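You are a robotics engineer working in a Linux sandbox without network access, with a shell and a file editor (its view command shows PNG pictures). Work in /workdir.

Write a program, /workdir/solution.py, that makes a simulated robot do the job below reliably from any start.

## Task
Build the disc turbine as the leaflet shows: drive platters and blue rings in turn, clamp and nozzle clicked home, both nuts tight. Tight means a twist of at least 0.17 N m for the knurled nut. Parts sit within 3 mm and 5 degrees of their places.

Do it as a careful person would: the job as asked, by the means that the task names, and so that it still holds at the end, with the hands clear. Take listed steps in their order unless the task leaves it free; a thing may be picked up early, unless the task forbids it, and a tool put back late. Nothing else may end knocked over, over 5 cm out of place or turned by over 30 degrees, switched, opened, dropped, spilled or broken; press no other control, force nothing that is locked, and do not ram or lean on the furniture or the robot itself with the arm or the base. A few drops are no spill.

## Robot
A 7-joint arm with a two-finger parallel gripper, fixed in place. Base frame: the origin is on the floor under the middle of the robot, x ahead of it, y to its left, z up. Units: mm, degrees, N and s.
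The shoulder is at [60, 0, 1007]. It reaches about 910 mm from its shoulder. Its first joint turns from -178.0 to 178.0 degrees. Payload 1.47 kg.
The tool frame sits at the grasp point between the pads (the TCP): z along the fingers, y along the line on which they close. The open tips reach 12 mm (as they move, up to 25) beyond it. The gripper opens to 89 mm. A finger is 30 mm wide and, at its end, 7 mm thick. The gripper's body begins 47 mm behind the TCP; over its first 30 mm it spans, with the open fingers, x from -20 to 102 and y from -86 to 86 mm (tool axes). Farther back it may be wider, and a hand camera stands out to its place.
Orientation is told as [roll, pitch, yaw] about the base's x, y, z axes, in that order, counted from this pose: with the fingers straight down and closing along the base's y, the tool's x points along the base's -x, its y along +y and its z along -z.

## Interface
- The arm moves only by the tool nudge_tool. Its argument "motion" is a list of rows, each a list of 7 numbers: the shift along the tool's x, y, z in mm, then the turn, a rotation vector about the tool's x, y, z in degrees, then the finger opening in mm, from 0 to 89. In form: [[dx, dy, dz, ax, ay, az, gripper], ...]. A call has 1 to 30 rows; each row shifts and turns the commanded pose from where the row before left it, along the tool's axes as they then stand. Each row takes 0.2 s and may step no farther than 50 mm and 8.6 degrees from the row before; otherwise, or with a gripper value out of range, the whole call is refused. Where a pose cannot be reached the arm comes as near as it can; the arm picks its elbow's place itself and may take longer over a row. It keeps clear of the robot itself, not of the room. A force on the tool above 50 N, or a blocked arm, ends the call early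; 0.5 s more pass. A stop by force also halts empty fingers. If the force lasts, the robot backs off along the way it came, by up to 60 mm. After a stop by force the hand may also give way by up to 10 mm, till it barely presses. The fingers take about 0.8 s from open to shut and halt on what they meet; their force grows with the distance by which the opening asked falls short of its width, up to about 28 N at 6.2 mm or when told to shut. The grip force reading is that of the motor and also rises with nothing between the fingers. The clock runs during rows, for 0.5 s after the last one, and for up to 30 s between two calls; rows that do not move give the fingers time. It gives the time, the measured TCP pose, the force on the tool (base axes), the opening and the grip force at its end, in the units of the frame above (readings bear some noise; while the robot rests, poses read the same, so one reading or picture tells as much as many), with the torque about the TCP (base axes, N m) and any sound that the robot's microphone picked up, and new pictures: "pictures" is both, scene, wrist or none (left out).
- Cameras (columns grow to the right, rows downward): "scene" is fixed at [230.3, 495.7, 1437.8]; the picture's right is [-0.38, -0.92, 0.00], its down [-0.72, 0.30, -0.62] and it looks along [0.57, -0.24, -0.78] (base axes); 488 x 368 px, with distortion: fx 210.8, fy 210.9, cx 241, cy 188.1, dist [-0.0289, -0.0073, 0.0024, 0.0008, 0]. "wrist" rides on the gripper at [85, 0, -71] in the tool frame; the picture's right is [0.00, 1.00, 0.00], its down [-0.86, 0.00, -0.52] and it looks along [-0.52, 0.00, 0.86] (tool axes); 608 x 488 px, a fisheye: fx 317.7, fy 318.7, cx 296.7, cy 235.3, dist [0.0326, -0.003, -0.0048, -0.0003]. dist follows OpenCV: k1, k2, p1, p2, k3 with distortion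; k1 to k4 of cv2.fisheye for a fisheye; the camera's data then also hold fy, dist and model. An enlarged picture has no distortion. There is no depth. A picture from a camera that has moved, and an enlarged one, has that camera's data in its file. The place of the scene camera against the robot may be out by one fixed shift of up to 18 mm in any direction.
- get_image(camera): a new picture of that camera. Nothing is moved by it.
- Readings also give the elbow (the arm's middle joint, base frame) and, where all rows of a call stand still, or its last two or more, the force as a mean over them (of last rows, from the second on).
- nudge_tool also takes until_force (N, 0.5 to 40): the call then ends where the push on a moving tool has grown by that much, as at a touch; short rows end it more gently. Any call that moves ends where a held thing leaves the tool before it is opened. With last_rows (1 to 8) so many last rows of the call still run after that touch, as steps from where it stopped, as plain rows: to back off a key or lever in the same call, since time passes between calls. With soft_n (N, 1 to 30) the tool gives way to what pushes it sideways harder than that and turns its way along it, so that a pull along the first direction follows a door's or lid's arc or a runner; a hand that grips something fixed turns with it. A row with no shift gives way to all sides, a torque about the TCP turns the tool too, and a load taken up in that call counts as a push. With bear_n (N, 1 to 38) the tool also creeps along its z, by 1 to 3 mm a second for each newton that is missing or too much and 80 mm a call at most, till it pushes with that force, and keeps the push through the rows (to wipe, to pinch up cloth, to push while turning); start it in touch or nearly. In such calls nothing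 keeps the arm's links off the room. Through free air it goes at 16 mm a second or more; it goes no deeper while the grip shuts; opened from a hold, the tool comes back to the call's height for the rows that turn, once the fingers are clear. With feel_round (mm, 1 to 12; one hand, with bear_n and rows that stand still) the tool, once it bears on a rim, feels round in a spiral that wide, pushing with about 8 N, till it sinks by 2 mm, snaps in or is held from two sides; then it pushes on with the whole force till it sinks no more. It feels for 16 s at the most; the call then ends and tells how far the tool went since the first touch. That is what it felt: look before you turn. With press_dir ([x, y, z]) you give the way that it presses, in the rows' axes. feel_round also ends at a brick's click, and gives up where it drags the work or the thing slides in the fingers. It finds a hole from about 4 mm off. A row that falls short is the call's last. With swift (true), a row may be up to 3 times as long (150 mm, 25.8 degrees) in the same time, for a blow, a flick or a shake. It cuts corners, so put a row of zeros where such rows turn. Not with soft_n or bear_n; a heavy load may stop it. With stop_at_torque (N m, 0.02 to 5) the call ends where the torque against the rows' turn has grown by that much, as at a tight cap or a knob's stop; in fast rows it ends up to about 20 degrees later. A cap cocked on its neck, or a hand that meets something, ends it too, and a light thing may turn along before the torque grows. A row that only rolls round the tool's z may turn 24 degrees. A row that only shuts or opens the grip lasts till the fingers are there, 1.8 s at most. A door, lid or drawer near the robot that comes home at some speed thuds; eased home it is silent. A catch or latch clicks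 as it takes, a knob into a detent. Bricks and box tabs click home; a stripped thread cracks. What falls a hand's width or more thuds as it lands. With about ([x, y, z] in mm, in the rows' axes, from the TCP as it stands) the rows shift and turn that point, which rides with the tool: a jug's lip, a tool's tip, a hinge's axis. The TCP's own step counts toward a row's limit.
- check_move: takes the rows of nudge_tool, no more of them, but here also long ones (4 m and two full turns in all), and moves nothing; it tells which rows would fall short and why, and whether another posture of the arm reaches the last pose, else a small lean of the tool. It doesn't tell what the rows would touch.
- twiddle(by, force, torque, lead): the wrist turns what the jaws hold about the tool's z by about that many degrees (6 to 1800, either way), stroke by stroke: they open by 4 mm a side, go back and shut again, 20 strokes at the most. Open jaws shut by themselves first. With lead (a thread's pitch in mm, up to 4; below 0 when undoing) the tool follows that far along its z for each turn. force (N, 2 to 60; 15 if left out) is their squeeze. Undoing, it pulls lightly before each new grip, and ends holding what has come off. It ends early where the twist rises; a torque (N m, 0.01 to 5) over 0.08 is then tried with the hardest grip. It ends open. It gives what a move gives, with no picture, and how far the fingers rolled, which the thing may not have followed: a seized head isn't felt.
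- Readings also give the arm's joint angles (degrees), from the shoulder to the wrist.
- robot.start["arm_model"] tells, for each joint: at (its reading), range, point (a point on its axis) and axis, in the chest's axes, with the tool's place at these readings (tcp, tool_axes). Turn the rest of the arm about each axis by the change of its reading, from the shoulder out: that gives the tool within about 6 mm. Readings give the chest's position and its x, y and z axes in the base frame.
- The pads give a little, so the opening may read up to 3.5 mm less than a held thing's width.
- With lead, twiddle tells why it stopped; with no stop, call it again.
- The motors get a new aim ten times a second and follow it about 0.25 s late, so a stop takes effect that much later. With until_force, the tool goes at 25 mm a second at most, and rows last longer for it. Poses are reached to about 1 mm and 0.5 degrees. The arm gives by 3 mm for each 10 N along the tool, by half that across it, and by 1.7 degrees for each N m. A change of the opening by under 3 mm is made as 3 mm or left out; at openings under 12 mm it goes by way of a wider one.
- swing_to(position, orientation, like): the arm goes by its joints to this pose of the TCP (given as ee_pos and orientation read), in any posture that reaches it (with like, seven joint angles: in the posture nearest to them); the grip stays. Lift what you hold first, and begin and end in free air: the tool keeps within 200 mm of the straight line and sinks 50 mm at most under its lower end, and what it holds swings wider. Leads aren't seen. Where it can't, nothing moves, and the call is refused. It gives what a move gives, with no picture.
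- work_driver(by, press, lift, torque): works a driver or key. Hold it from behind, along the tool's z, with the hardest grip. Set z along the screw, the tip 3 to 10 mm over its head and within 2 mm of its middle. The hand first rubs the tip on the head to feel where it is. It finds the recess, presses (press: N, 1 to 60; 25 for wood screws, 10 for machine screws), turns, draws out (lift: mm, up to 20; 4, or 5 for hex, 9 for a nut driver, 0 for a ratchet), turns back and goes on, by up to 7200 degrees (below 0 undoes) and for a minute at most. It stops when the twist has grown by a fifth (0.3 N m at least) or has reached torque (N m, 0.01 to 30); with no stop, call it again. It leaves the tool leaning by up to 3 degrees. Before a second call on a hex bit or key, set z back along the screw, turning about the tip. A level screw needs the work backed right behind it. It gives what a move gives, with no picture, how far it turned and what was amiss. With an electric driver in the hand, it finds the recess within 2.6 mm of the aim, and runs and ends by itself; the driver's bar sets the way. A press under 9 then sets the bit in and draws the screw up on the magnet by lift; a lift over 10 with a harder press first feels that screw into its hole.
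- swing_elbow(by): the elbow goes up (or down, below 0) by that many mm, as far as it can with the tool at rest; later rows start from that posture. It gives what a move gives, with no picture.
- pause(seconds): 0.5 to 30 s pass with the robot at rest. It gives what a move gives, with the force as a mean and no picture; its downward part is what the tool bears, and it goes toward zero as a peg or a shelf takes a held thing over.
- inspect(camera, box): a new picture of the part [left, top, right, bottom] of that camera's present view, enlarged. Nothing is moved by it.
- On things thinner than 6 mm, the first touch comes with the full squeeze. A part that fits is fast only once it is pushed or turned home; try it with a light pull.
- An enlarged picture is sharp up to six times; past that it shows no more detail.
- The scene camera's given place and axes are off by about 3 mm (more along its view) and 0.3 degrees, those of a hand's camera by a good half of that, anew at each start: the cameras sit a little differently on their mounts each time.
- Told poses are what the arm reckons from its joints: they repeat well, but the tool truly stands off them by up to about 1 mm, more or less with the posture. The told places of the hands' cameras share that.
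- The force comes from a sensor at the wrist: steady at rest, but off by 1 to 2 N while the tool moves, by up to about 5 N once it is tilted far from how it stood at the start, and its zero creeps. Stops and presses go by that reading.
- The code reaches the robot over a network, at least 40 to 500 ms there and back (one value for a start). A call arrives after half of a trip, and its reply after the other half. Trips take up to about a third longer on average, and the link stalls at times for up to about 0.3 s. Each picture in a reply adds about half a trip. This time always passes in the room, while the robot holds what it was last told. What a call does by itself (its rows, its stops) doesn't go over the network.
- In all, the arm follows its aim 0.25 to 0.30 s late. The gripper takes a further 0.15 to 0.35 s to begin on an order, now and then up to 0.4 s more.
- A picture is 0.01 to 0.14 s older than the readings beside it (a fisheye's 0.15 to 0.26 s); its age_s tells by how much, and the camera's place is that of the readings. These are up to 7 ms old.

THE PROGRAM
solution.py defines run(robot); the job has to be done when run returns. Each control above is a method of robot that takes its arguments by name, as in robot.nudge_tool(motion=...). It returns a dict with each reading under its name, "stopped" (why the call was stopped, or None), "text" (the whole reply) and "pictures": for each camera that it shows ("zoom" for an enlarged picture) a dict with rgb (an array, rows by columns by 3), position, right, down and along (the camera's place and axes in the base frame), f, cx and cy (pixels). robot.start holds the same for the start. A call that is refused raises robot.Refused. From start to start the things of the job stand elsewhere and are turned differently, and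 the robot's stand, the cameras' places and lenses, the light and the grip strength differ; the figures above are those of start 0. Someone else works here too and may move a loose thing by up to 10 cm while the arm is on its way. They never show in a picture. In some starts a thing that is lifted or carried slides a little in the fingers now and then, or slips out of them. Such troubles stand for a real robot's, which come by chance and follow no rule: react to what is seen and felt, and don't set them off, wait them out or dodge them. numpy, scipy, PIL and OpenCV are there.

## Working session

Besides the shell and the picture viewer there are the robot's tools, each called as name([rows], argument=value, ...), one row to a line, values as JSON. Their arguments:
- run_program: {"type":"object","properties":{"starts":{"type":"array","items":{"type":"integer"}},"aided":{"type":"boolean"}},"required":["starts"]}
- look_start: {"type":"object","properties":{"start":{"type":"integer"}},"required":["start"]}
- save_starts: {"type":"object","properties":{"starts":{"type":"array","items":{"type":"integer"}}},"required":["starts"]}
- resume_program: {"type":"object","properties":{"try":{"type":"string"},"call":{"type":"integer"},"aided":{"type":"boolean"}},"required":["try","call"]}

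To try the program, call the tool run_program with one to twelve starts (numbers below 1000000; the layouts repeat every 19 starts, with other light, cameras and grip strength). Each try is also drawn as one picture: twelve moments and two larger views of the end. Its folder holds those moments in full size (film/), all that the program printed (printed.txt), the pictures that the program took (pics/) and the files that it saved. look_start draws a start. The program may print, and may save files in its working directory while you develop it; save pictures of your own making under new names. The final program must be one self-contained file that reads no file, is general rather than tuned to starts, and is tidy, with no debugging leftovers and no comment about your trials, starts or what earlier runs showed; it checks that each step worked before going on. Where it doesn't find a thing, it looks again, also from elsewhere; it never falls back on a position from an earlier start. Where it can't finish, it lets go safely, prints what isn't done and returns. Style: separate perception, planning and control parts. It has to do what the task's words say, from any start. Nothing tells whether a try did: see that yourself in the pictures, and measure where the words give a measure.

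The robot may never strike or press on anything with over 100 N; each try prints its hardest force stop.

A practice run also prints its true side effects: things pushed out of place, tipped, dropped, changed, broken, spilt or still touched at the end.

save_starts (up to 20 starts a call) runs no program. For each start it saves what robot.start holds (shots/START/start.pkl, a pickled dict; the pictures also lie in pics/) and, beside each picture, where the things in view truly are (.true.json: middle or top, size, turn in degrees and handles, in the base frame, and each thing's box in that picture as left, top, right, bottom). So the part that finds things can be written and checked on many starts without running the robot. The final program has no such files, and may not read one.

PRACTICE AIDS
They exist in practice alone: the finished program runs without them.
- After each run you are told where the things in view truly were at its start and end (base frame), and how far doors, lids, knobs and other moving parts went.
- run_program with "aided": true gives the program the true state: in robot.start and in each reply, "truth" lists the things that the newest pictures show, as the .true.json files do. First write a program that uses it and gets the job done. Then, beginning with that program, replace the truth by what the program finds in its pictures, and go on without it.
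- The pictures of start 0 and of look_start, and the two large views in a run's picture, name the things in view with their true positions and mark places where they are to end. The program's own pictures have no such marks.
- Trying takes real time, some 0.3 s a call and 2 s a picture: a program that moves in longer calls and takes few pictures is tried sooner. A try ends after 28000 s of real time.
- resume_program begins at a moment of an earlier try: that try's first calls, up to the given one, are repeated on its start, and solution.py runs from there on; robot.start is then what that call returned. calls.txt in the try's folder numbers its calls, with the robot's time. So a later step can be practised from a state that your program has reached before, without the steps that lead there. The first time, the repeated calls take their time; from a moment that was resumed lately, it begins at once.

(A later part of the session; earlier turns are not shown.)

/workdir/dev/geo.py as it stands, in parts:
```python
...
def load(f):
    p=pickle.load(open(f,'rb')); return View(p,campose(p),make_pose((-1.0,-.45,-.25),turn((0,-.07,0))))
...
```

```bash
cd /workdir && cat src/g_plan.py src/h_arm.py
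```

```text
# ======================================================================================
# Planning
# ======================================================================================

TRAVEL_HEIGHT = 102.0  # of the finger tips or the held part over the bench
SIDES = np.arange(30.0, 331.0, 7.5)


@dataclass(frozen=True)
class Step:
    """One part of the leaflet; its seat is told in the frame of the part that takes it."""
    name: str
    kind: Kind
    onto: Kind
    seat: tuple
    entry: float            # height of the part's underside at which it meets its pin or socket
    fastening: str = ""

    @property
    def depth(self):
        return self.entry - self.seat[2]


def assembly_steps():
    steps, stack = [Step("hub", HUB, BASE, (0, 0, COLLAR_TOP), SPINDLE_TOP)], FLANGE_TOP
    for layer in range(PLATTER.count + RING.count):
        kind = RING if layer % 2 else PLATTER
        steps.append(Step(f"{kind.name} {layer // 2 + 1}", kind, HUB, (0, 0, stack), HUB_SHOULDER))
        stack += kind.shape.height
    rim = PLATE_TOP + CASING_TOP
    return steps + [
        Step("clamp", CLAMP, HUB, (0, 0, stack), HUB_TOP - 3.4, "click"),
        Step("casing", CASING, BASE, (0, 0, PLATE_TOP), STUD_TOP),
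        Step("nozzle", NOZZLE, CASING, (0, INLET_Y, INLET_TOP - SPIGOT_LENGTH), INLET_TOP, "click"),
        Step("cover", COVER, BASE, (0, 0, rim), STUD_TOP),
        Step("nut 1", NUT, BASE, (-STUD_X, 0, rim + COVER_THICKNESS), STUD_TOP, "thread"),
        Step("nut 2", NUT, BASE, (STUD_X, 0, rim + COVER_THICKNESS), STUD_TOP, "thread")]


def hand_axes(yaw, lean=0.0):
    """Fingers down, leaning about the line on which they close; a positive lean lifts the camera."""
    return turn((0, 0, yaw)) @ FINGERS_DOWN @ turn((0, lean, 0))


def hand_yaw(tool):
    return float(np.degrees(np.arctan2(-tool[0, 1], tool[1, 1])))


def eased(count):
    """Shares of a way at which its steps end, for a gentle start and stop."""
    speed = np.minimum(np.minimum(np.arange(1, count + 1), np.arange(count, 0, -1)), 3)
    return np.cumsum(speed) / speed.sum()


class Workspace:
    """Where the hand can go. Its side is its turn from having the camera towards the shoulder."""

    def __init__(self, start):
        model = start["arm_model"]
        points = np.array(model["point"], float)
        self.shoulder = np.array(start["chest position"]) + points[1] @ np.array(start["chest axes"])
        self.arm_length = np.linalg.norm(points[3] - points[1]) + np.linalg.norm(points[5] - points[3])
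        hand = np.array(model["tcp"]) - points[5]
        self.hand_length = float(hand @ model["axis"][6])
        self.wrist_offset = float(np.linalg.norm(np.cross(hand, model["axis"][6])))

    def polar(self, pose):
        x, y = pose[:2, 3] - self.shoulder[:2]
        return float(np.degrees(np.arctan2(y, x))), float(np.hypot(x, y))

    def side_of(self, tool):
        return (self.polar(tool)[0] - hand_yaw(tool)) % 360

    def pose_at(self, azimuth, radius, height, side, lean=0.0):
        position = self.shoulder * (1, 1, 0) + radius * heading(azimuth) + UP * height
        return make_pose(position, hand_axes(azimuth - side, lean))

    def spare_reach(self, tool):
        """By how many mm the arm could stretch further."""
        to_wrist = tool[:3, 3] - self.hand_length * tool[:3, 2] - self.shoulder
        along = to_wrist @ tool[:3, 2]
        across = np.linalg.norm(to_wrist - along * tool[:3, 2]) - self.wrist_offset
        return self.arm_length - float(np.hypot(along, across))

    def path(self, start, goal, stride):
        """Poses on an arc round the shoulder, on which the wrist does not run into its end stop."""
        def values(tool):
            lean = turn_vector(hand_axes(hand_yaw(tool)).T @ tool[:3, :3])
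            return np.array([*self.polar(tool), tool[2, 3], self.side_of(tool), *lean])

        first, last = values(start), values(goal)
        change = last - first
        length = np.linalg.norm([np.radians(change[0]) * max(first[1], last[1]), *change[1:3]])
        angle = abs(change[0] - change[3]) + np.linalg.norm(change[4:])
        shares = eased(int(max(length / stride, angle / 8.0)) + 3)
        return [self.pose_at(*row[:4]) @ make_pose(axes=turn(row[4:])) for row in first + np.outer(shares, change)]


@lru_cache(maxsize=None)
def hand_outline(opening):
    """Points on the outside of the fingers, and on the gripper and its camera, in the tool frame."""
    tip = tip_reach(opening)

    def cloud(x, y, z):
        half = grid_of(x, y, z)[:, :3]
        return np.vstack([half, half * (1, -1, 1)])

    fingers = cloud(around(15, 5), opening / 2 + np.array([0, 4.5, 9]), tip - np.arange(5, 49, 6))
    links = cloud(around(18, 6), opening / 2 + np.arange(0, 43, 6), [tip - 52, tip - 65])
    body = cloud(np.arange(-20, 21, 8), np.arange(0, 50, 8), [-47])
    camera = cloud(np.arange(24, 113, 8), np.arange(0, 25, 8), [-50, -75])
    return fingers, np.vstack([links, body, camera])


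@dataclass
class Grasp:
    tool: np.ndarray   # where the hand takes the part
    opening: float
    cost: float


class Planner:
    """Chooses how the hand stands when it takes a part and when it fits it."""

    def __init__(self, space, bench_map):
        self.space, self.bench_map = space, bench_map

    @staticmethod
    def opening_for(kind):
        return min(kind.width + 12, WIDEST_OPENING)

    def rating(self, obstacles):
        """A function that tells how awkward a pose of the hand is among these obstacles."""
        tree = cKDTree(np.vstack([carry(thing.pose, thing.kind.shape.skin) for thing in obstacles]))

        def cost(tool, opening):
            fingers, body = (carry(tool, points) for points in hand_outline(round(opening)))
            gaps = np.array([tree.query(points, distance_upper_bound=20)[0].min() for points in (fingers, body)]) - (0, 4)
            overhang = self.bench_map.overhang(body)
            room = (0.5 * (body[:, 2] - self.bench_map.height) - overhang).min()
            side = abs(wrap(self.space.side_of(tool)))
            near = self.space.polar(tool)[1] < 400
            spare = self.space.spare_reach(make_pose((*tool[:2, 3], self.bench_map.height + 140), tool[:3, :3]))
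            return (np.sum(100 * ramp(gaps, 4, 0) + 4 * ramp(gaps, 14, 4))
                    + 100 * ramp(room, 20, 0) + 0.1 * overhang.max()
                    + 100 * ramp(spare, 8, -10) + 6 * ramp(spare, 20, 8)
                    + 100 * ramp(side, 29, 10) + ((side - (90 if near else 60)) / 70) ** 2
                    + 0.25 * tilt_of(tool))

        return cost

    def grasps(self, thing, obstacles):
        """Ways to take an upright part, the best first."""
        kind, cost = thing.kind, self.rating(obstacles)
        opening = self.opening_for(kind)
        yaws = yaw_of(thing.pose) + np.array(kind.grip_yaws) if kind.grip_yaws else self.space.polar(thing.pose)[0] - SIDES
        far = self.space.spare_reach(make_pose(thing.pose[:3, 3] + UP * 140, FINGERS_DOWN)) < 20
        found = []
        for yaw in yaws:
            for lean in around(24, 4) if far else [0.0]:
                axes = hand_axes(yaw, lean)
                tool = make_pose(carry(thing.pose, (0, 0, kind.tips)) - tip_reach(kind.width) * axes[:, 2], axes)
                tool = raised(tool, max(0.0, 15 * abs(np.sin(np.radians(lean))) + 1 - kind.tips
                                        - (thing.pose[2, 3] - self.bench_map.height)))
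                clutter = self.bench_map.clutter_share(carry(tool, hand_outline(round(opening))[0]))
                found.append(Grasp(tool, opening, cost(tool, opening) + 5 * clutter))
        return sorted(found, key=lambda grasp: grasp.cost)

    def fitting(self, kind, hold, seat, cost, side):
        """The best of the turns that a held part may have on its seat, and its cost."""
        def total(yaw):
            tool = seat @ upright(0, 0, 0, yaw) @ inverse(hold)
            new_side, extra = self.space.side_of(tool), 0.0
            if kind is CASING:  # its inlet has to stay within easy reach
                extra = 10 * ramp(self.space.polar(tool @ hold @ upright(0, INLET_Y, 0))[1], 620, 700)
            if kind in (CLAMP, NOZZLE):  # under a push the arm gives outwards: the pads should face that way
                extra = 6 * np.cos(np.radians(new_side)) ** 2
            return cost(tool, self.opening_for(kind)) + abs(new_side - side) / 100 + extra

        yaws = np.arange(0, 360, min(kind.period, 180) or 10)
        return min(((total(yaw), yaw) for yaw in yaws))[::-1]

    def best_grasp(self, thing, seat, obstacles, side):
        """The grasp that suits both the place where a part stands and its seat."""
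        cost = self.rating(obstacles)

        def total(grasp):
            grasp_side = self.space.side_of(grasp.tool)
            hold = inverse(grasp.tool) @ thing.pose
            hidden = 2 * abs(hold[0, 0]) if thing.kind is COVER else 1.5 * hold[0, 1] if thing.kind is CASING else 0
            return (grasp.cost + hidden + abs(grasp_side - side) / 100
                    + self.fitting(thing.kind, hold, seat, cost, grasp_side)[1])

        grasps = self.grasps(thing, obstacles)
        return min(grasps[:40 if thing.kind.period else 16], key=total)

    def sweep(self, tool, obstacles, back, forth):
        """The longest run of turns about the hand's axis, within the limits, that keeps it clear."""
        cost, runs = self.rating(obstacles), [[]]
        angles = np.arange(back, forth + 1, 5.0)
        costs = [cost(tool @ upright(0, 0, 0, angle), self.opening_for(NUT)) for angle in angles]
        for angle, value in zip(angles, costs):
            if value < min(costs) + 15:
                runs[-1].append(angle)
            else:
                runs.append([])
        best = max(runs, key=lambda run: len(run) + 100 * any(abs(angle) <= 5 for angle in run))
        return best[0], best[-1]


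# ======================================================================================
# Control
# ======================================================================================

LEVEL = np.array([1.0, 1.0, 0.0])


class Setback(Exception):
    """A step did not go as planned."""


class Arm:
    """Moves the hand and keeps its latest readings."""

    def __init__(self, robot):
        self.robot, self.reply = robot, robot.start
        self.aim, self.opening, self.sounds = self.pose, WIDEST_OPENING, ""

    @property
    def pose(self):
        axes = Rotation.from_euler("xyz", self.reply["orientation"], degrees=True).as_matrix() @ FINGERS_DOWN
        return make_pose(self.reply["ee_pos"], axes)

    @property
    def width(self):
        return float(np.clip(self.reply["width"], 0, WIDEST_OPENING))

    @property
    def force(self):
        return np.array(self.reply.get("mean force", self.reply["wrist_force"]), float)

    @property
    def twist(self):
        return float(self.reply["ft_torque"][2])

    @property
    def joints(self):
        return self.reply["joint angles"]

    def follow(self, poses, openings=None, **options):
        """Runs through the poses; gives the reason for stopping early, if there was one."""
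        openings = openings or [self.opening] * len(poses)
        for first in range(0, len(poses), 30):
            rows = []
            for pose, self.opening in zip(poses[first:first + 30], openings[first:]):
                step = inverse(self.aim) @ pose
                rows.append(np.round([*step[:3, 3], *turn_vector(step[:3, :3]), self.opening], 5).tolist())
                self.aim = pose
            self.reply = self.robot.nudge_tool(motion=rows, **options)
            self.sounds += f" {self.reply.get('heard', '')}"
            fell_short = next((str(value) for key, value in self.reply.items() if key.startswith("out of reach")), None)
            reason = self.reply["stopped"] or fell_short
            if reason or "bear_n" in options:
                self.aim = self.pose
            if reason:
                return reason
        return None

    def line_to(self, goal, stride, start=None, gentle=True):
        start = self.aim if start is None else start
        shift, rotation = goal[:3, 3] - start[:3, 3], turn_vector(goal[:3, :3] @ start[:3, :3].T)
        count = int(max(np.linalg.norm(shift) / stride, np.linalg.norm(rotation) / 8.0)) + 1
        shares = eased(count + 2) if gentle else np.arange(1, count + 1) / count
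        return [make_pose(start[:3, 3] + share * shift, turn(share * rotation) @ start[:3, :3]) for share in shares]

    def legs(self, *legs):
        """Poses along straight legs, each given as its end and its stride."""
        poses = [self.aim]
        for goal, stride in legs:
            poses += self.line_to(goal, stride, poses[-1], gentle=False)
        return poses[1:]

    def run(self, poses, rest=2):
        """Runs through free air and comes to rest."""
        stopped = self.follow(poses + poses[-1:] * rest)
        if stopped:
            raise Setback(stopped)

    def move_to(self, goal, stride=25.0, rest=2):
        self.run(self.line_to(goal, stride), rest)

    def settle_on(self, goal):
        """Comes down onto a pose exactly; gives the sideways shift of the aim that this takes."""
        shift = np.zeros(3)
        self.move_to(raised(goal, 4), 15, rest=0)
        for attempt in range(4):
            miss = (goal[:3, 3] - self.pose[:3, 3]) * LEVEL
            if attempt and np.linalg.norm(miss) < 0.45:
                break
            shift += 0.7 * miss
            aim = shifted(goal, shift)
            self.run([raised(aim, height) for height in (3, 2, 1, 0)], rest=0)
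        return shift

    def ease_off(self):
        """Takes the load off whatever the hand presses on."""
        self.follow(self.line_to(self.pose, 4.0, gentle=False))

    def grip(self, opening):
        self.follow([self.aim], [float(opening)])

    def swing_to(self, goal, joints):
        orientation = Rotation.from_matrix(goal[:3, :3] @ FINGERS_DOWN).as_euler("xyz", degrees=True)
        self.reply = self.robot.swing_to(position=goal[:3, 3].tolist(), orientation=orientation.tolist(),
                                         like=[float(angle) for angle in joints])
        self.aim = self.pose if self.reply["stopped"] else goal
```

```bash
cd /workdir && cat src/i_task.py; cat dev/mk.sh dev/wrap.py dev/res.py dev/log.sh
```

```text
ATTEMPTS = 6
TIGHT_TWIST = 0.24  # N m


class Builder:
    """Does the steps of the leaflet, and checks each."""

    def __init__(self, robot):
        self.arm = Arm(robot)
        self.eyes = Eyes(robot, self.arm)
        self.space = Workspace(robot.start)
        self.steps = assembly_steps()
        self.bench = BENCH_HEIGHT
        self.planner = self.base = None
        self.loose, self.fitted = [], []  # fitted parts are told in the frame of the turbine's base
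        self.held = None                  # told in the tool frame
        self.on_seat = False              # whether the present part is on its pin or in its socket

    def build(self):
        self.survey(np.arange(-60, 101, 20))
        self.calibrate()
        while self.steps:
            self.complete(self.steps[0])
            self.steps.pop(0)

    def complete(self, step):
        print("==", step.name)
        self.on_seat, self.arm.sounds = False, ""
        for attempt in range(ATTEMPTS):
            try:
                if not self.on_seat:
                    if not self.held:
                        self.take(step)
                    self.insert(step, feel=attempt > 0)
                if not self.held or (step.fastening and tilt_of(self.held.pose) > 2.5):
                    self.regrip(step)
                if step.fastening == "click":
                    self.press_home()
                if step.fastening == "thread":
                    self.screw_down()
                self.release()
                self.check(step)
                return
            except Setback as setback:
                print(f"{step.name}: {setback}")
                self.retreat()
        raise Setback(f"{step.name} could not be fitted")

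    # ---- moving about ----

    def over(self, tool):
        """The pose at travel height over a pose of the hand."""
        return make_pose((*tool[:2, 3], self.bench + TRAVEL_HEIGHT + 38), tool[:3, :3])

    def travel(self, goal):
        self.arm.run(self.space.path(self.arm.aim, goal, 30 if self.held else 45))

    def retreat(self):
        """Gets the hand back to travel height after a setback."""
        if self.held and (self.on_seat or abs(self.arm.width - self.held.kind.width) > 4):
            self.release()
        self.arm.move_to(self.over(self.arm.aim), 12)

    # ---- what stands where ----

    def things(self):
        return [self.base, *self.loose, *(Thing(thing.kind, self.base.pose @ thing.pose) for thing in self.fitted)]

    def seat_of(self, step):
        frame = next((thing.pose for thing in self.fitted if thing.kind is step.onto), np.eye(4))
        return self.base.pose @ upright(*frame[:3, 3], yaw_of(frame)) @ make_pose(step.seat)

    def survey(self, azimuths):
        azimuths = sorted(azimuths, reverse=bool(self.space.polar(self.arm.pose)[0] > np.mean(azimuths)))
        lookouts = [self.space.pose_at(azimuth, 490, self.bench + 210, 90, 10) for azimuth in azimuths]
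        self.arm.opening, views = WIDEST_OPENING, []
        if not self.base:
            self.arm.swing_to(raised(lookouts[0], 30), [azimuths[0], 0, 0, 110, 0, 70, -90])
        for lookout in lookouts:
            self.travel(lookout)
            views.append(self.eyes.whole())
        top = TopView(views, white_of(views))
        self.base, self.loose = self.base or find_things(top, BASE, self.bench)[0], []
        for kind in KINDS:
            wanted = sum(step.kind is kind for step in self.steps)
            if wanted:
                self.loose += [thing for thing in find_things(top, kind, self.bench, self.things())[:wanted] if thing.score > 0.18]
        self.planner = Planner(self.space, BenchMap(top, self.bench, self.things(), self.space.shoulder))
        azimuth = self.space.polar(self.base.pose)[0]
        home = self.space.pose_at(azimuth, 490, self.bench + 240, 90)
        self.travel(home)
        self.arm.swing_to(home, [azimuth, 0, 0, 110, 0, 70, -90])

    def calibrate(self):
        views, sightings = [], []
        for side in (45, 115, 245, 315):
            azimuth, radius = self.space.polar(self.base.pose)
            self.travel(self.over(self.space.pose_at(azimuth, radius - 20, 0, side)))
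            views.append(self.eyes.enlarged(BASE.shape, self.base.pose))
            sightings.append(self.eyes.measure(self.base, [], views[-1], 9.0, (5, 5, 5, 0.02, 0.02, 10)).pose)
        told = [view.camera for view in views]
        _, self.base.pose = calibrate_camera(views, sightings, self.bench)
        spot = min((self.base.pose @ upright(0, y, 0) for y in (-37, 37)), key=lambda pose: self.space.polar(pose)[1])
        touch = self.space.pose_at(*self.space.polar(spot), self.bench + PLATE_TOP + tip_reach(14), 300)
        self.arm.opening = 14.0
        self.travel(self.over(touch))
        self.arm.move_to(raised(touch, 8))
        if not self.arm.follow(self.arm.legs((raised(touch, -8), 1.0)), until_force=3.0):
            raise Setback("the base was not felt")
        self.bench = self.arm.pose[2, 3] - tip_reach(14) - PLATE_TOP
        self.arm.move_to(self.over(touch), rest=0)
        for view, camera in zip(views, told):
            view.camera = camera
        self.eyes.mount_error, self.base.pose = calibrate_camera(views, sightings, self.bench)

    # ---- taking a part ----

    def choose(self, kind):
        if not any(thing.kind is kind for thing in self.loose):
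            azimuth = self.space.polar(self.base.pose)[0]
            self.survey(azimuth + around(45, 15))
        found = [thing for thing in self.loose if thing.kind is kind]
        if not found:
            raise LookupError(f"no {kind.name} was found")
        return min(found, key=lambda thing: self.space.polar(thing.pose)[1])

    def take(self, step):
        kind = step.kind
        thing = self.choose(kind)
        self.loose.remove(thing)
        others = self.things()
        grasp = self.planner.best_grasp(thing, self.seat_of(step), others, self.space.side_of(self.arm.aim))
        hold = inverse(grasp.tool) @ thing.pose
        self.arm.opening = grasp.opening
        self.travel(self.over(grasp.tool))
        thing = self.sight(thing, others, 9.0)
        self.arm.move_to(raised(thing.pose @ inverse(hold), kind.shape.height - kind.tips + 10))
        thing = self.sight(thing, others, 3.0)
        self.close_on(thing, thing.pose @ inverse(hold))
        lifted = raised(self.arm.aim, 9)
        self.arm.run(self.arm.legs((lifted, 3.1)) + self.arm.line_to(self.over(lifted), 20, lifted), rest=0)

    def sight(self, thing, others, span):
        seen = self.eyes.measure(thing, others, span=span)
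        if seen.score < 0.25:
            self.loose = [other for other in self.loose if other.kind is not thing.kind]
            raise Setback("it is no longer where it was seen")
        turned = wrap(yaw_of(seen.pose) - yaw_of(thing.pose), thing.kind.period) if thing.kind.period else 0
        return Thing(thing.kind, upright(*seen.pose[:3, 3], yaw_of(thing.pose) + turned), seen.score)

    def close_on(self, thing, tool):
        above = raised(tool, self.arm.aim[2, 3] - tool[2, 3] - 4)
        if self.arm.follow([above, *self.arm.line_to(tool, 5.0, above)], until_force=6.0):
            raise Setback("the fingers met something")
        self.arm.grip(0)
        hold = inverse(self.arm.pose) @ thing.pose
        hold[1, 3] = 0
        self.held = Thing(thing.kind, hold)
        if abs(self.arm.width - thing.kind.width) > 4:
            raise Setback("the fingers did not close on it")

    def release(self):
        if self.held:
            self.arm.grip(self.planner.opening_for(self.held.kind))
        self.held = None
        self.arm.move_to(self.over(self.arm.aim), 25)

    # ---- fitting it ----

    def insert(self, step, feel):
        kind = step.kind
        yaw, _ = self.planner.fitting(kind, self.held.pose, self.seat_of(step), self.planner.rating(self.things()),
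                                      self.space.side_of(self.arm.aim))
        spin = upright(0, 0, 0, yaw)
        self.travel(self.over(self.seat_of(step) @ spin @ inverse(self.held.pose)))
        held = self.eyes.measure_held(kind, self.held.pose)
        self.held.pose = inverse(self.arm.pose) @ held.pose
        self.base = self.eyes.measure(self.base, [*self.things(), held], span=3.0)
        if held.score < 0.25 or self.base.score < 0.3:
            raise LookupError("bad fit")
        tool = self.seat_of(step) @ spin @ inverse(self.held.pose)
        tool = shifted(tool, self.arm.settle_on(raised(tool, step.depth + 1.5)))
        legs = [(raised(tool, step.depth - 4), 1.0), (raised(tool, 4), 3.0)] if step.depth > 13 else []
        if not self.arm.follow(self.arm.legs(*legs, (raised(tool, -8), 1.0)), until_force=7.0):
            self.arm.ease_off()
        if feel and self.arm.pose[2, 3] - tool[2, 3] > step.depth - 2.5:
            self.arm.follow([self.arm.aim] * 3, bear_n=8.0, feel_round=2.5)
            self.arm.ease_off()
        print("   short by", np.round(self.arm.pose[:3, 3] - tool[:3, 3], 2))
        if self.arm.pose[2, 3] - tool[2, 3] > step.depth - (1.0 if kind is CLAMP else 2.5):
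            raise Setback("it did not go in")
        self.on_seat = True

    def sight_on_seat(self, step):
        """The part of this step as it sits on its pin or in its socket."""
        seat, kind = self.seat_of(step), step.kind
        view = self.eyes.enlarged(kind.shape, seat, 8 + step.depth / 4).reduced(seat[:3, 3], 6.0)
        yaws = {0: [0], 60: around(30, 10), 180: [0], 360: [0, 180]}[kind.period]
        matcher = Matcher([view], kind.shape, blockers_near(Thing(kind, seat), self.things()))
        guesses = [seat @ upright(0, 0, height, yaw) for yaw in yaws for height in np.arange(0, step.depth + 4, 7)]
        pose, score = matcher.best_fit(guesses, grid_of(around(1, 1), around(1, 1), around(3, 1)), (1, 1, 3, 2, 2, 3))
        if score < 0.3:
            self.on_seat = False
            raise Setback("it is not on its seat")
        return Thing(kind, pose, score)

    def regrip(self, step):
        """Takes a part that is on its seat with upright fingers, and bears on it."""
        self.release()
        thing = self.sight_on_seat(step)
        middle = carry(thing.pose, (0, 0, step.kind.tips + 4))
        thing.pose = upright(*middle[:2], thing.pose[2, 3], yaw_of(thing.pose))
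        grasp = self.planner.grasps(thing, self.things())[0]
        self.arm.opening = grasp.opening
        self.travel(self.over(grasp.tool))
        shift = self.arm.settle_on(raised(grasp.tool, step.kind.shape.height - step.kind.tips + 5))
        self.close_on(thing, shifted(grasp.tool, shift))
        to_go = thing.pose[2, 3] - self.seat_of(step)[2, 3] + 8
        if not self.arm.follow(self.arm.legs((raised(self.arm.aim, -to_go), 1.0)), until_force=5.0):
            self.arm.ease_off()

    def press_home(self):
        """Pushes in stages, steering against the arm's sideways give so that the push stays straight."""
        start = self.arm.pose
        inwards = -heading(self.space.polar(start)[0])
        for _ in range(12):
            if "snap" in self.arm.sounds or self.arm.force[2] > 33 or start[2, 3] - self.arm.pose[2, 3] > 8:
                break
            steer = (0.7 * (start[:3, 3] - self.arm.pose[:3, 3]) + 0.3 * self.arm.force) * LEVEL
            aim = shifted(self.arm.aim, steer + 1.0 * inwards - 2.5 * UP)
            self.arm.run(self.arm.legs((aim, 2.0)), rest=0)
        self.arm.ease_off()
        if "snap" not in self.arm.sounds:
            raise Setback("no click was heard")

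    def screw_down(self):
        """Runs the nut down with a light grip, stroke by stroke, and tightens it with a firm one."""
        start, axis = self.arm.aim, make_pose(carry(self.held.pose, (0, 0, 15)))
        back, forth = self.planner.sweep(start, self.things(), -140 - self.arm.joints[6], 140 - self.arm.joints[6])
        light, wide, sunk, angle = self.arm.width - 1.6, NUT.width + 7, 0.0, 0.0

        def rolled(first, last, stride, lead=0.0):
            angles = np.linspace(first, last, int(abs(last - first) / stride) + 2)[1:]
            return [start @ axis @ upright(0, 0, sunk + lead * (a - first) / 360, a) @ inverse(axis) for a in angles]

        def take_again(opening):
            poses = rolled(angle, back, 23.5)
            self.arm.follow([self.arm.aim, *poses, poses[-1], poses[-1]], [wide] * (len(poses) + 2) + [opening])

        idle = self.arm.twist
        while sunk < 9:
            take_again(light)
            stopped = self.arm.follow(rolled(back, forth, 23.5), stop_at_torque=0.07)
            angle = (back + forth) / 2 + wrap(yaw_of(inverse(start) @ self.arm.pose) - (back + forth) / 2)
            if stopped:
                break
            sunk += (forth - back) / 360
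        for _ in range(3):
            take_again(0.0)
            self.arm.follow(rolled(back, min(back + 58, forth), 2.0), stop_at_torque=TIGHT_TWIST)
            angle = (back + forth) / 2 + wrap(yaw_of(inverse(start) @ self.arm.pose) - (back + forth) / 2)
            if self.arm.reply["stopped"]:
                return
        raise Setback("it did not come tight")

    def check(self, step):
        thing = self.sight_on_seat(step)
        error = thing.pose[:3, 3] - self.seat_of(step)[:3, 3]
        print("   error", error, round(tilt_of(thing.pose), 1))
        if np.linalg.norm(error) > 2.0 or tilt_of(thing.pose) > 4.5:
            raise Setback("it does not sit right")
        self.fitted.append(Thing(step.kind, inverse(self.base.pose) @ thing.pose))


def run(robot):
    Builder(robot).build()
#!/bin/bash
# mk.sh dev [extra files] | final
cd /workdir
if [ "$1" = final ]; then cat src/[a-y]_*.py > solution.py; else shift; cat src/[a-y]_*.py dev/draw.py "$@" dev/wrap.py > solution.py; fi
python3 -c "import solution" && wc -l solution.py; rm -rf __pycache__


# ---------------- development wrapper ----------------
import pickle as _pk, time as _tm, re as _re, traceback as _tb
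np.set_printoptions(precision=2, suppress=True, linewidth=200)
_LOG, _IMS = [], []
_STD = ('time_s','ee_pos','orientation','wrist_force','ft_torque','width','grip_force','joint angles','elbow','chest','joints allow')
_TR = {}
def _truth(r):
    out = []
    for t in r.get('truth') or []:
        if 'centre' not in t: continue
        p = np.array([*t['centre'], t.get('tilt', 0)], float); old = _TR.setdefault(t['name'], [])
        if not any(np.linalg.norm(q - p) < 1.5 for q in old):
            old.append(p)
            if len(_LOG) > 24: out.append(f"{t['name']} {p.astype(int).tolist()} y{t.get('yaw')}")
    if out: print('       truth', '; '.join(out))
class _Proxy:
    def __init__(s, r): s._r = r; s.start = r.start; s.Refused = r.Refused; _LOG.append(('start', {}, s._slim(r.start)))
    def _slim(s, r):
        r = dict(r); r['pictures'] = {k: {**p, 'rgb': cv2.imencode('.png', p['rgb'])[1]} for k, p in (r.get('pictures') or {}).items()}
        return r
    def __getattr__(s, name):
        f = getattr(s._r, name)
        def call(**kw):
            _t = _tm.time(); r = f(**kw); _t = _tm.time() - _t; _LOG.append((name, kw, s._slim(r)))
            a = {k: (len(v) if k == 'motion' else np.round(v, 2).tolist() if not isinstance(v, str) else v) for k, v in kw.items()}
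            extra = ' | '.join(l for l in r['text'].splitlines() if l.strip() and not l.startswith(_STD))
            if name in ('inspect', 'get_image'): print(f'#{len(_LOG)-1} r{_t:.0f} {name}'); _truth(r)
            elif 'ee_pos' not in r: print(f'#{len(_LOG)-1} {name} {a} {extra}')
            else: print(f"#{len(_LOG)-1} r{_t:.0f} {name} {a} t={r.get('time_s')} p={r['ee_pos']} o={r['orientation']} F={r['wrist_force']} T={r['ft_torque']} w={r['width']} g={r['grip_force']} J={np.rint(r['joint angles']).astype(int).tolist()} {extra}")
            return r
        return call
def _spy(name):
    f = getattr(Matcher, name)
    def g(self, guesses, *a, **k):
        pose, score = f(self, guesses, *a, **k)
        if len(self.views) == 1 and self.views[0].fisheye is None:
            nm = next((q.name for q in KINDS if q.shape is self.shape), '?')
            d = self.change_between(guesses[len(guesses)//2], pose)
            print(f'     fit {nm} score {score:.2f} at {pose[:3,3]} yaw {yaw_of(pose):.1f} tilt {tilt_of(pose):.1f} change {d}')
            _IMS.append(cv2.resize(overlay(self.views[0], [(self.shape, pose)], 2, False, self.blockers, f'#{len(_LOG)-1} {nm} {score:.2f}'), (400, 400), interpolation=cv2.INTER_AREA))
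        return pose, score
    setattr(Matcher, name, g)
_spy('best_fit')
_cal = calibrate_camera
def calibrate_camera(*a):
    e, b = _cal(*a); print('     mount', e[:3,3], turn_vector(e[:3,:3]), 'base', b[:3,3], round(yaw_of(b), 2)); return e, b
_run = run
def run(robot):
    t0 = _tm.time()
    try: _run(_Proxy(robot))
    except Exception: print(_tb.format_exc())
    finally:
        _pk.dump(_LOG, open('log.pkl', 'wb'))
        for i in range(0, len(_IMS), 20): sheet(_IMS[i:i+20], f'fits{i//20}.jpg', 5, 400)
        print(" "*1990, "real", round(_tm.time()-t0), "calls", len(_LOG))
def resume(robot, run_dir):
    import pickle
    now = robot.start
    old = pickle.load(open(f'/workdir/runs/{run_dir}/log.pkl', 'rb'))[0][2]
    for p in old['pictures'].values(): p['rgb'] = cv2.imdecode(p['rgb'], 1)
    robot.start = old
    b = Builder(robot)
    b.arm.reply = now; b.arm.aim = b.arm.pose; b.arm.opening = b.arm.width
    return b
#!/bin/bash
sed -e 's/mean force: \[[^]]*\]//; s/; the commanded pose now lies on the row.s line, as far along as the tool got//; s/the force on the tool changed by as much as was asked/FORCE/; s/nudge_tool//; s/ T=\[[^]]*\]//' -e "s/'motion': //; s/'until_force'/uf/; s/, /,/g; s/ g=[0-9.]*//; s/  */ /g" $1/printed.txt | grep -v 'inspect$\|get_image$'
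```

```bash
cd /workdir && dev/log.sh runs/009_start25 | cut -c1-260 | sed -n '14,62p'
```

```text
 fit base score 0.73 at [411.36 393.45 737.52] yaw 129.7 tilt 0.0 change [ 2.98 1.84 -0.28 -0.01 -0. -0.2 ]
#24 r2 {13} t=50.3 p=[394.7,376.6,879.5] o=[-0.2,-0.1,-66.6] F=[0.3,-0.2,0.2] w=88.9 J=[55,12,-7,117,2,51,-66] 
 fit base score 0.76 at [407.96 391.84 737.43] yaw 129.6 tilt 0.0 change [-0.4 0.22 -0.37 -0.01 0.01 -0.23]
#26 r3 {21} t=55.4 p=[395.3,376.8,880.0] o=[-0.2,0.0,163.4] F=[0.4,0.1,-0.1] w=88.9 J=[68,13,-21,117,6,51,61] 
 fit base score 0.68 at [406.55 397.36 737.59] yaw 129.7 tilt 0.0 change [-1.83 5.74 -0.21 0.01 -0. -0.19]
#28 r2 {13} t=59.0 p=[395.4,376.6,879.7] o=[0.1,-0.1,93.4] F=[-0.1,0.3,0.0] w=88.9 J=[77,14,-30,117,9,52,128] 
 fit base score 0.65 at [410.1 397.64 737.7 ] yaw 129.6 tilt 0.0 change [ 1.72 6.03 -0.1 -0.01 -0.02 -0.23]
 mount [ 1.32 -0.95 -3.44] [0.01 0.1 0.06] base [408.56 394.97 740. ] 129.66
#30 r2 {6} t=61.2 p=[380.4,371.4,879.8] o=[0.1,-0.1,109.0] F=[0.3,0.2,-0.2] w=14.4 J=[76,11,-28,120,7,50,115] 
#31 r2 {8} t=63.5 p=[379.8,370.9,788.6] o=[0.1,-0.1,109.0] F=[0.2,0.4,0.1] w=14.4 J=[75,22,-26,123,16,38,109] 
#32 r3 {17,uf: 3.0} t=66.5 p=[379.8,371.4,780.3] o=[0.1,-0.1,109.0] F=[-0.4,-0.1,0.6] w=14.4 J=[74,23,-26,124,17,37,108] stopped in row 12: FORCE
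#33 r2 {6} t=68.3 p=[379.5,371.6,880.1] o=[-0.1,0.1,109.5] F=[0.1,0.2,-0.2] w=14.4 J=[77,11,-29,120,7,50,115] 
 mount [ 1.32 -1.09 -3.22] [0.01 0.1 0.06] base [408.56 394.97 739.74] 129.66
== hub
#34 r2 {6} t=71.0 p=[358.3,294.4,879.5] o=[-0.2,0.0,105.1] F=[0.2,0.4,0.3] w=36.4 J=[76,-3,-31,136,-2,47,122] 
 fit hub score 0.82 at [358.38 297.27 739.45] yaw -0.0 tilt 0.0 change [ 0.15 2.92 1.44 0. -0. -0.01]
#36 r2 {7} t=73.4 p=[359.0,297.0,812.0] o=[-0.1,0.1,104.6] F=[0.0,0.2,0.0] w=36.4 J=[74,7,-29,138,6,36,116] 
 fit hub score 0.76 at [358.3 296.96 739.51] yaw -0.0 tilt 0.0 change [-0.08 -0.31 0.06 0. -0. -0. ]
#38 r2 {10,uf: 6.0} t=76.3 p=[359.0,297.1,775.0] o=[-0.1,0.1,104.6] F=[0.0,0.0,0.3] w=36.4 J=[75,14,-29,139,13,30,111] 
#39 r2 {1} t=77.8 p=[358.8,297.2,775.1] o=[-0.1,0.1,104.6] F=[-0.2,0.2,0.6] w=24.1 J=[75,14,-29,139,13,30,111] 
#40 r4 {10} t=80.4 p=[358.3,296.9,880.7] o=[-0.1,0.1,104.6] F=[0.0,0.1,-0.6] w=24.1 J=[77,-3,-32,135,-2,47,122] 
#41 r4 {8} t=82.7 p=[407.7,395.0,879.1] o=[-0.1,0.1,104.6] F=[0.1,0.3,-0.2] w=24.1 J=[77,18,-30,111,11,53,116] 
 truth rotor hub [408,395,863,0] y142.0
 fit hub score 0.79 at [408.13 395.15 843.64] yaw -0.0 tilt 0.2 change [-0.12 -0.36 -0.13 0.15 -0.1 -0. ]
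 fit base score 0.80 at [408.4 395.11 739.65] yaw 129.6 tilt 0.0 change [-0.16 0.14 -0.09 -0. -0.01 -0.02]
#44 r3 {6} t=85.4 p=[408.3,394.9,832.9] o=[-0.1,0.1,104.6] F=[0.0,0.2,-0.3] w=24.1 J=[75,23,-28,114,14,47,114] 
#45 r2 {4} t=86.8 p=[408.3,395.0,829.0] o=[-0.1,0.1,104.6] F=[0.0,0.2,-0.3] w=24.1 J=[75,23,-28,114,15,46,114] 
#46 r9 {28,uf: 7.0} t=92.2 p=[408.1,395.0,794.1] o=[-0.1,0.1,104.6] F=[0.2,-0.1,0.8] w=24.1 J=[73,27,-26,115,17,42,112] stopped in row 24: FORCE
 short by [ 0.25 -0.15 0.18]
#47 r2 {1} t=93.4 p=[408.0,394.9,794.0] o=[-0.1,0.1,104.6] F=[0.2,0.3,0.4] w=35.6 J=[73,27,-26,115,17,42,112] 
#48 r2 {8} t=95.7 p=[407.9,395.3,880.1] o=[-0.1,0.1,104.6] F=[0.2,0.0,-0.1] w=36.0 J=[75,18,-29,111,11,53,117] 
 truth rotor hub [408,395,778,0] y136.0
 fit hub score 0.78 at [408.53 394.93 758.23] yaw 129.6 tilt 0.1 change [ 0.12 -0.22 -21.22 0.13 -0.03 -0. ]
 error [ 0.13 -0.18 -0.22] 0.1
== platter 1
#50 r5 {30} t=103.6 p=[258.3,437.8,878.5] o=[0.0,-0.3,-30.4] F=[0.0,-0.1,-0.4] w=77.0 J=[64,8,2,122,-1,50,-83] 
#51 r2 {9} t=106.1 p=[228.0,440.6,879.3] o=[-0.3,-0.2,16.2] F=[0.5,0.2,-0.1] w=77.0 J=[62,7,8,124,-2,49,-126] 
 fit platter score 0.88 at [227.51 442.01 761.06] yaw 0.0 tilt 0.0 change [-0.23 2.65 0.24 0. -0. -0. ]
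#53 r2 {8} t=108.7 p=[227.5,442.6,791.4] o=[-0.3,-0.2,16.1] F=[0.0,0.2,0.3] w=77.0 J=[65,17,4,128,-3,36,-125] 
 fit platter score 0.80 at [227.1 441.59 761.03] yaw 0.0 tilt 0.0 change [-0.41 -0.42 -0.03 0. -0. 0.03]
#55 r2 {6,uf: 6.0} t=110.8 p=[227.4,442.5,775.8] o=[-0.3,-0.2,16.1] F=[0.1,0.3,0.2] w=77.0 J=[65,19,4,128,-3,33,-124] 
#56 r3 {1} t=112.8 p=[227.3,442.5,776.2] o=[-0.3,-0.2,16.1] F=[0.3,0.2,-0.2] w=64.4 J=[65,19,4,128,-3,34,-124] 
#57 r3 {10} t=115.4 p=[227.2,442.7,878.6] o=[-0.3,-0.2,16.1] F=[0.1,-0.2,-0.2] w=64.4 J=[64,7,6,124,-1,49,-126] 
#58 r3 {11} t=118.4 p=[408.8,395.3,879.0] o=[-0.6,-0.2,-4.5] F=[0.0,-0.1,0.2] w=64.4 J=[54,17,-6,111,2,53,-128] 
 truth drive platter [408,395,865,1] y-66.0
 fit platter score 0.77 at [408.05 395.3 863.95] yaw -20.6 tilt 0.6 change [ 0.31 0.09 -0.12 -0.88 -0.2 0. ]
 fit base score 0.73 at [408.49 395.15 739.68] yaw 129.7 tilt 0.0 change [ 0.08 0.04 0.03 -0. -0. 0.03]
#61 r2 {7} t=121.1 p=[409.0,395.3,809.6] o=[-1.5,0.0,-4.5] F=[0.1,0.0,0.0] w=64.4 J=[54,24,-5,113,2,44,-128] 
#62 r2 {4} t=122.5 p=[409.2,395.1,806.2] o=[-1.5,0.0,-4.5] F=[0.1,-0.2,-0.2] w=64.4 J=[53,24,-5,113,2,44,-128] 
```

```bash
cd /workdir && cat dev/lib.py dev/draw.py dev/tsurvey.py dev/e5.py dev/e6.py; ls runs/009_start25 runs/009_start25/film; python3 - <<'E'
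import pickle
s=pickle.load(open('/workdir/shots/1/start.pkl','rb'))
print(s['arm_model'])
print([k for k in s])
E
```

```text
import sys,pickle,glob,time,os
for f in sorted(glob.glob('/workdir/src/[a-y]_*.py')): exec(compile(open(f).read(),f,'exec'))
from PIL import Image
def rpy(p,o): return make_pose(p,Rotation.from_euler('xyz',o,degrees=True).as_matrix()@FINGERS_DOWN)
exec(open('/workdir/dev/draw.py').read())
np.set_printoptions(precision=2, suppress=True, linewidth=200)
def load_log(d):
    L=pickle.load(open(f'/workdir/runs/{d}/log.pkl','rb')); out=[]; last=None
    for n,k,r in L:
        if 'ee_pos' in r: last=r
        for c,p in r.get('pictures',{}).items():
            if c!='scene':
                p['rgb']=cv2.imdecode(p['rgb'],1); p['tool']=(last['ee_pos'],last['orientation']); p['width']=last['width']; p['truth']=r.get('truth') or []
        out.append((n,k,r))
    return out
def view_of(p,err=np.eye(4)): return View.of(p,err,[(hand_shape(round(p.get('width',89))),rpy(*p['tool']))])
def surveys():
    for f in sorted(glob.glob('/workdir/runs/007*/survey.pkl')): yield f.split('/')[-2],pickle.load(open(f,'rb'))
    for f in sorted(glob.glob('/workdir/runs/*/log.pkl')):
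        d=f.split('/')[-2]; c=f'/workdir/runs/{d}/survey.pkl'
        if d<'009': continue
        if not os.path.exists(c):
            L=load_log(d); P=[r['pictures']['wrist'] for n,k,r in L[:21] if n=='get_image']
            pickle.dump(P if len(P)==9 and L[1][0]=='swing_to' else None,open(c,'wb'))
        P=pickle.load(open(c,'rb'))
        if P: yield d,P
def overlay(v,items,scale=1,crop=False,blockers=(),text=''):
    im=cv2.resize(v.rgb,None,fx=scale,fy=scale,interpolation=cv2.INTER_CUBIC); al=[np.zeros((0,2))]
    for k,(sh,po) in enumerate(items):
        _,px,_=v.edges_of(sh,po,blockers); al.append(px)
        for u in px: cv2.circle(im,(int(((u[0]+.5)*scale-.5)*16),int(((u[1]+.5)*scale-.5)*16)),12,(0,255,0),-1,cv2.LINE_AA,4)
    al=np.vstack(al)
    if crop and len(al):
        c=(al.min(0)+al.max(0))/2*scale; h=int((al.max(0)-al.min(0)).max()*.62*scale)+10
        im=cv2.getRectSubPix(im,(2*h,2*h),tuple(map(float,c)))
    if text:
        im=cv2.resize(im,(640,640),interpolation=cv2.INTER_AREA); cv2.putText(im,text,(4,22),0,.7,(255,0,255),2)
    return im
def sheet(ims,out,cols=4,size=490):
    from PIL import Image
    ims=[cv2.resize(i,(size,size),interpolation=cv2.INTER_AREA) for i in ims]
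    while len(ims)%cols: ims.append(ims[0]*0)
    Image.fromarray(np.vstack([np.hstack(ims[i:i+cols]) for i in range(0,len(ims),cols)])).save(out)
exec(open('dev/lib.py').read())
for f,P in surveys():
    if len(sys.argv)>1 and not any(a in f for a in sys.argv[1:]): continue
    t0=time.time()
    V=[view_of(p) for p in P]
    T={(t['name'].split()[-1],*t['centre'][:2]):t for p in P for t in p['truth'] if 'centre' in t}
    if not T: continue
    top=TopView(V,white_of(V)); known=[]; out=[]
    for k in KINDS:
        c=find_things(top,k,740,known); known+=[t for t in c[:k.count] if t.score>.18]
        def err(t):
            p=carry(t.pose,(0,-9.5 if k is CASING else 0,0))
            return min([np.hypot(p[0]-x,p[1]-y) for n,x,y in T if n==k.name]+[999])
        good=[t.score for t in c if err(t)<9]; bad=[t.score for t in c if err(t)>=9]
        lo=min(good) if len(good)>=k.count else -1; hi=max(bad+[0])
        out.append(f'{k.name[:3]} {lo*100:.0f}/{hi*100:.0f}'+('!!' if lo<=hi else ''))
    print(f,' '.join(out),f'{time.time()-t0:.0f}s',flush=True)
def free_spot(b):
    m = b.planner.bench_map; top = m.top
    bare = (cv2.blur(m.bare, (3, 3)) > 0.6).astype(np.uint8)
    d = cv2.distanceTransform(bare, cv2.DIST_L2, 3) * top.CELL
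    az0 = b.space.polar(b.base.pose)[0]
    c = [b.space.pose_at(a, r, b.bench, 90) for a in np.arange(-50, 90, 3) for r in range(330, 600, 15)]
    p = max(c, key=lambda p: min(top.read(d, p[:3, 3]), 90) - 0.1*abs(b.space.polar(p)[0]-az0))
    print('spot', p[:3,3], top.read(d, p[:3, 3]))
    return p
def run(robot):
    b = Builder(robot)
    b.survey(np.arange(-60, 101, 20))
    for t in b.things(): print('found', t.kind.name, t.pose[:3,3].round(), round(t.score,2))
    a = b.arm
    az, r = b.space.polar(b.base.pose)
    home = b.over(b.space.pose_at(az, r, 0, 60))
    b.travel(home)
    R, T = heading(az), heading(az + 90)
    def rep(m):
        e = a.pose[:3,3]-a.aim[:3,3]; print('E', m, np.round([e@R, e@T, e[2]], 1), a.joints[:4])
    for k in range(28):
        a.follow([shifted(a.aim, T*0.4*(1 if k < 14 else -1))]); rep('t')
    for k in range(16):
        s = [3, 6][k//8] * (-1)**k
        a.follow([shifted(home, T*s), shifted(home, T*s), home]); rep(f'kick{s}')
    b.calibrate()
    step = b.steps[1]
    b.take(step)
    spot = free_spot(b)
    b.travel(b.over(spot))
    a.move_to(raised(spot, tip_reach(65) + 6))
    a.grip(77); b.held = None
    a.move_to(raised(spot, 70))
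    th = b.sight(Thing(PLATTER, upright(*spot[:3,3])), [], 9)
    for press in (0.0, 2.0):
        tool = make_pose(th.pose[:3,3], spot[:3,:3]); tool[2,3] = b.bench + tip_reach(71)
        a.opening = 71
        a.move_to(raised(tool, 5))
        a.follow(a.legs((raised(tool, -6), 1.0)), until_force=3.0)
        a.follow([raised(a.aim, 1.4 - press)])
        a.grip(0)
        b.eyes.enlarged(PLATTER.shape, th.pose)
        hold = inverse(a.pose) @ th.pose
        a.move_to(raised(a.aim, 20), 5)
        b.eyes.measure_held(PLATTER, hold)
        a.move_to(raised(a.aim, 60)); a.move_to(raised(a.aim, -75))
        b.eyes.measure_held(PLATTER, hold)
        a.grip(77)
        a.move_to(raised(spot, 70))
        th = b.sight(th, [], 9)
    print('\n'*3000)
def run(robot):
    import re
    b = resume(robot, '011_start28'); a = b.arm
    m = [l for l in open('/workdir/runs/011_start28/printed.txt') if 'mount' in l][-1]
    v = [float(x) for x in re.findall(r'-?\d+\.\d*', m)]
    b.eyes.mount_error = make_pose(v[:3], turn(v[3:6])); b.bench = v[8]
    th = b.sight(Thing(PLATTER, upright(599, 184, b.bench)), [], 9)
    yaw = hand_yaw(a.pose)
    for lean, press, w in ((0, 0, 64.3), (0, 3, 64), (15, 0, 63), (30, 0, 63), (45, 0, 63), (30, 0, 58), (45, -1, 58)):
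        print('=====', lean, press, w)
        ax = hand_axes(yaw, lean)
        tool = make_pose(np.r_[th.pose[:2,3], b.bench] - ax @ (-14.0 if lean else 0, 0, tip_reach(68)), ax)
        a.opening = 69
        a.move_to(raised(tool, 40), rest=0)
        a.move_to(raised(tool, 4), rest=0)
        a.follow(a.legs((raised(tool, -8), 1.0)), until_force=3.0)
        print('touch', a.pose[2,3]-tool[2,3])
        if press: a.follow([raised(a.aim, -press)])
        a.grip(w)
        hold = inverse(a.pose) @ th.pose
        try:
            a.move_to(raised(a.aim, 15), 5)
            b.eyes.measure_held(PLATTER, hold)
            a.run(a.legs((shifted(a.aim, (0, 40, 0)), 20), (a.aim, 20)) , rest=10)
            b.eyes.measure_held(PLATTER, hold)
            a.move_to(raised(a.aim, -12+press), 5)
        except Setback as e: print(e)
        a.grip(77)
        a.move_to(make_pose((*th.pose[:2,3], b.bench+70), hand_axes(yaw)))
        th = b.sight(th, [], 18)
    print('\n'*3000)
runs/009_start25:
calls.txt
film
film.png
fits0.jpg
fits1.jpg
fits2.jpg
fits3.jpg
fits4.jpg
log.pkl
pics
printed.txt
solution.py
survey.pkl

runs/009_start25/film:
00_0s.png
01_24s.png
02_73s.png
03_104s.png
04_136s.png
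05_194s.png
06_241s.png
07_340s.png
08_423s.png
09_524s.png
10_721s.png
11_774s.png
{'at': [73.31, 4.77, 0.19, 105.25, -0.06, 70.01, -106.48], 'range': [[-175.0, 175.0], [-116.0, 118.0], [-175.0, 175.0], [-3.0, 181.0], [-175.0, 175.0], [-95.0, 178.0], [-175.0, 175.0]], 'point': [[60.0, 0.0, 0.0], [60.0, 0.0, 0.0], [67.0, 23.3, 292.0], [81.9, 73.5, 287.6], [180.8, 407.5, 243.2], [180.8, 407.5, 243.2], [202.4, 480.3, 146.1]], 'axis': [[0.0, 0.0, 1.0], [-0.9579, 0.2872, 0.0], [0.0239, 0.0796, 0.9965], [-0.9588, 0.2841, 0.0003], [0.2668, 0.9009, -0.3424], [-0.9589, 0.2837, -0.0007], [0.0005, -0.0008, -1.0]], 'slides': [False, False, False, False, False, False, False], 'tcp': [202.5, 480.2, -3.7], 'tool_axes': [[-1.0, 0.0, -0.0005], [0.0, 1.0, -0.0008], [0.0005, -0.0008, -1.0]]}
['stopped', 'text', 'time_s', 'ee_pos', 'orientation', 'wrist_force', 'ft_torque', 'width', 'grip_force', 'joint angles', 'elbow', 'chest position', 'chest axes', 'pictures', 'arm_model']
```

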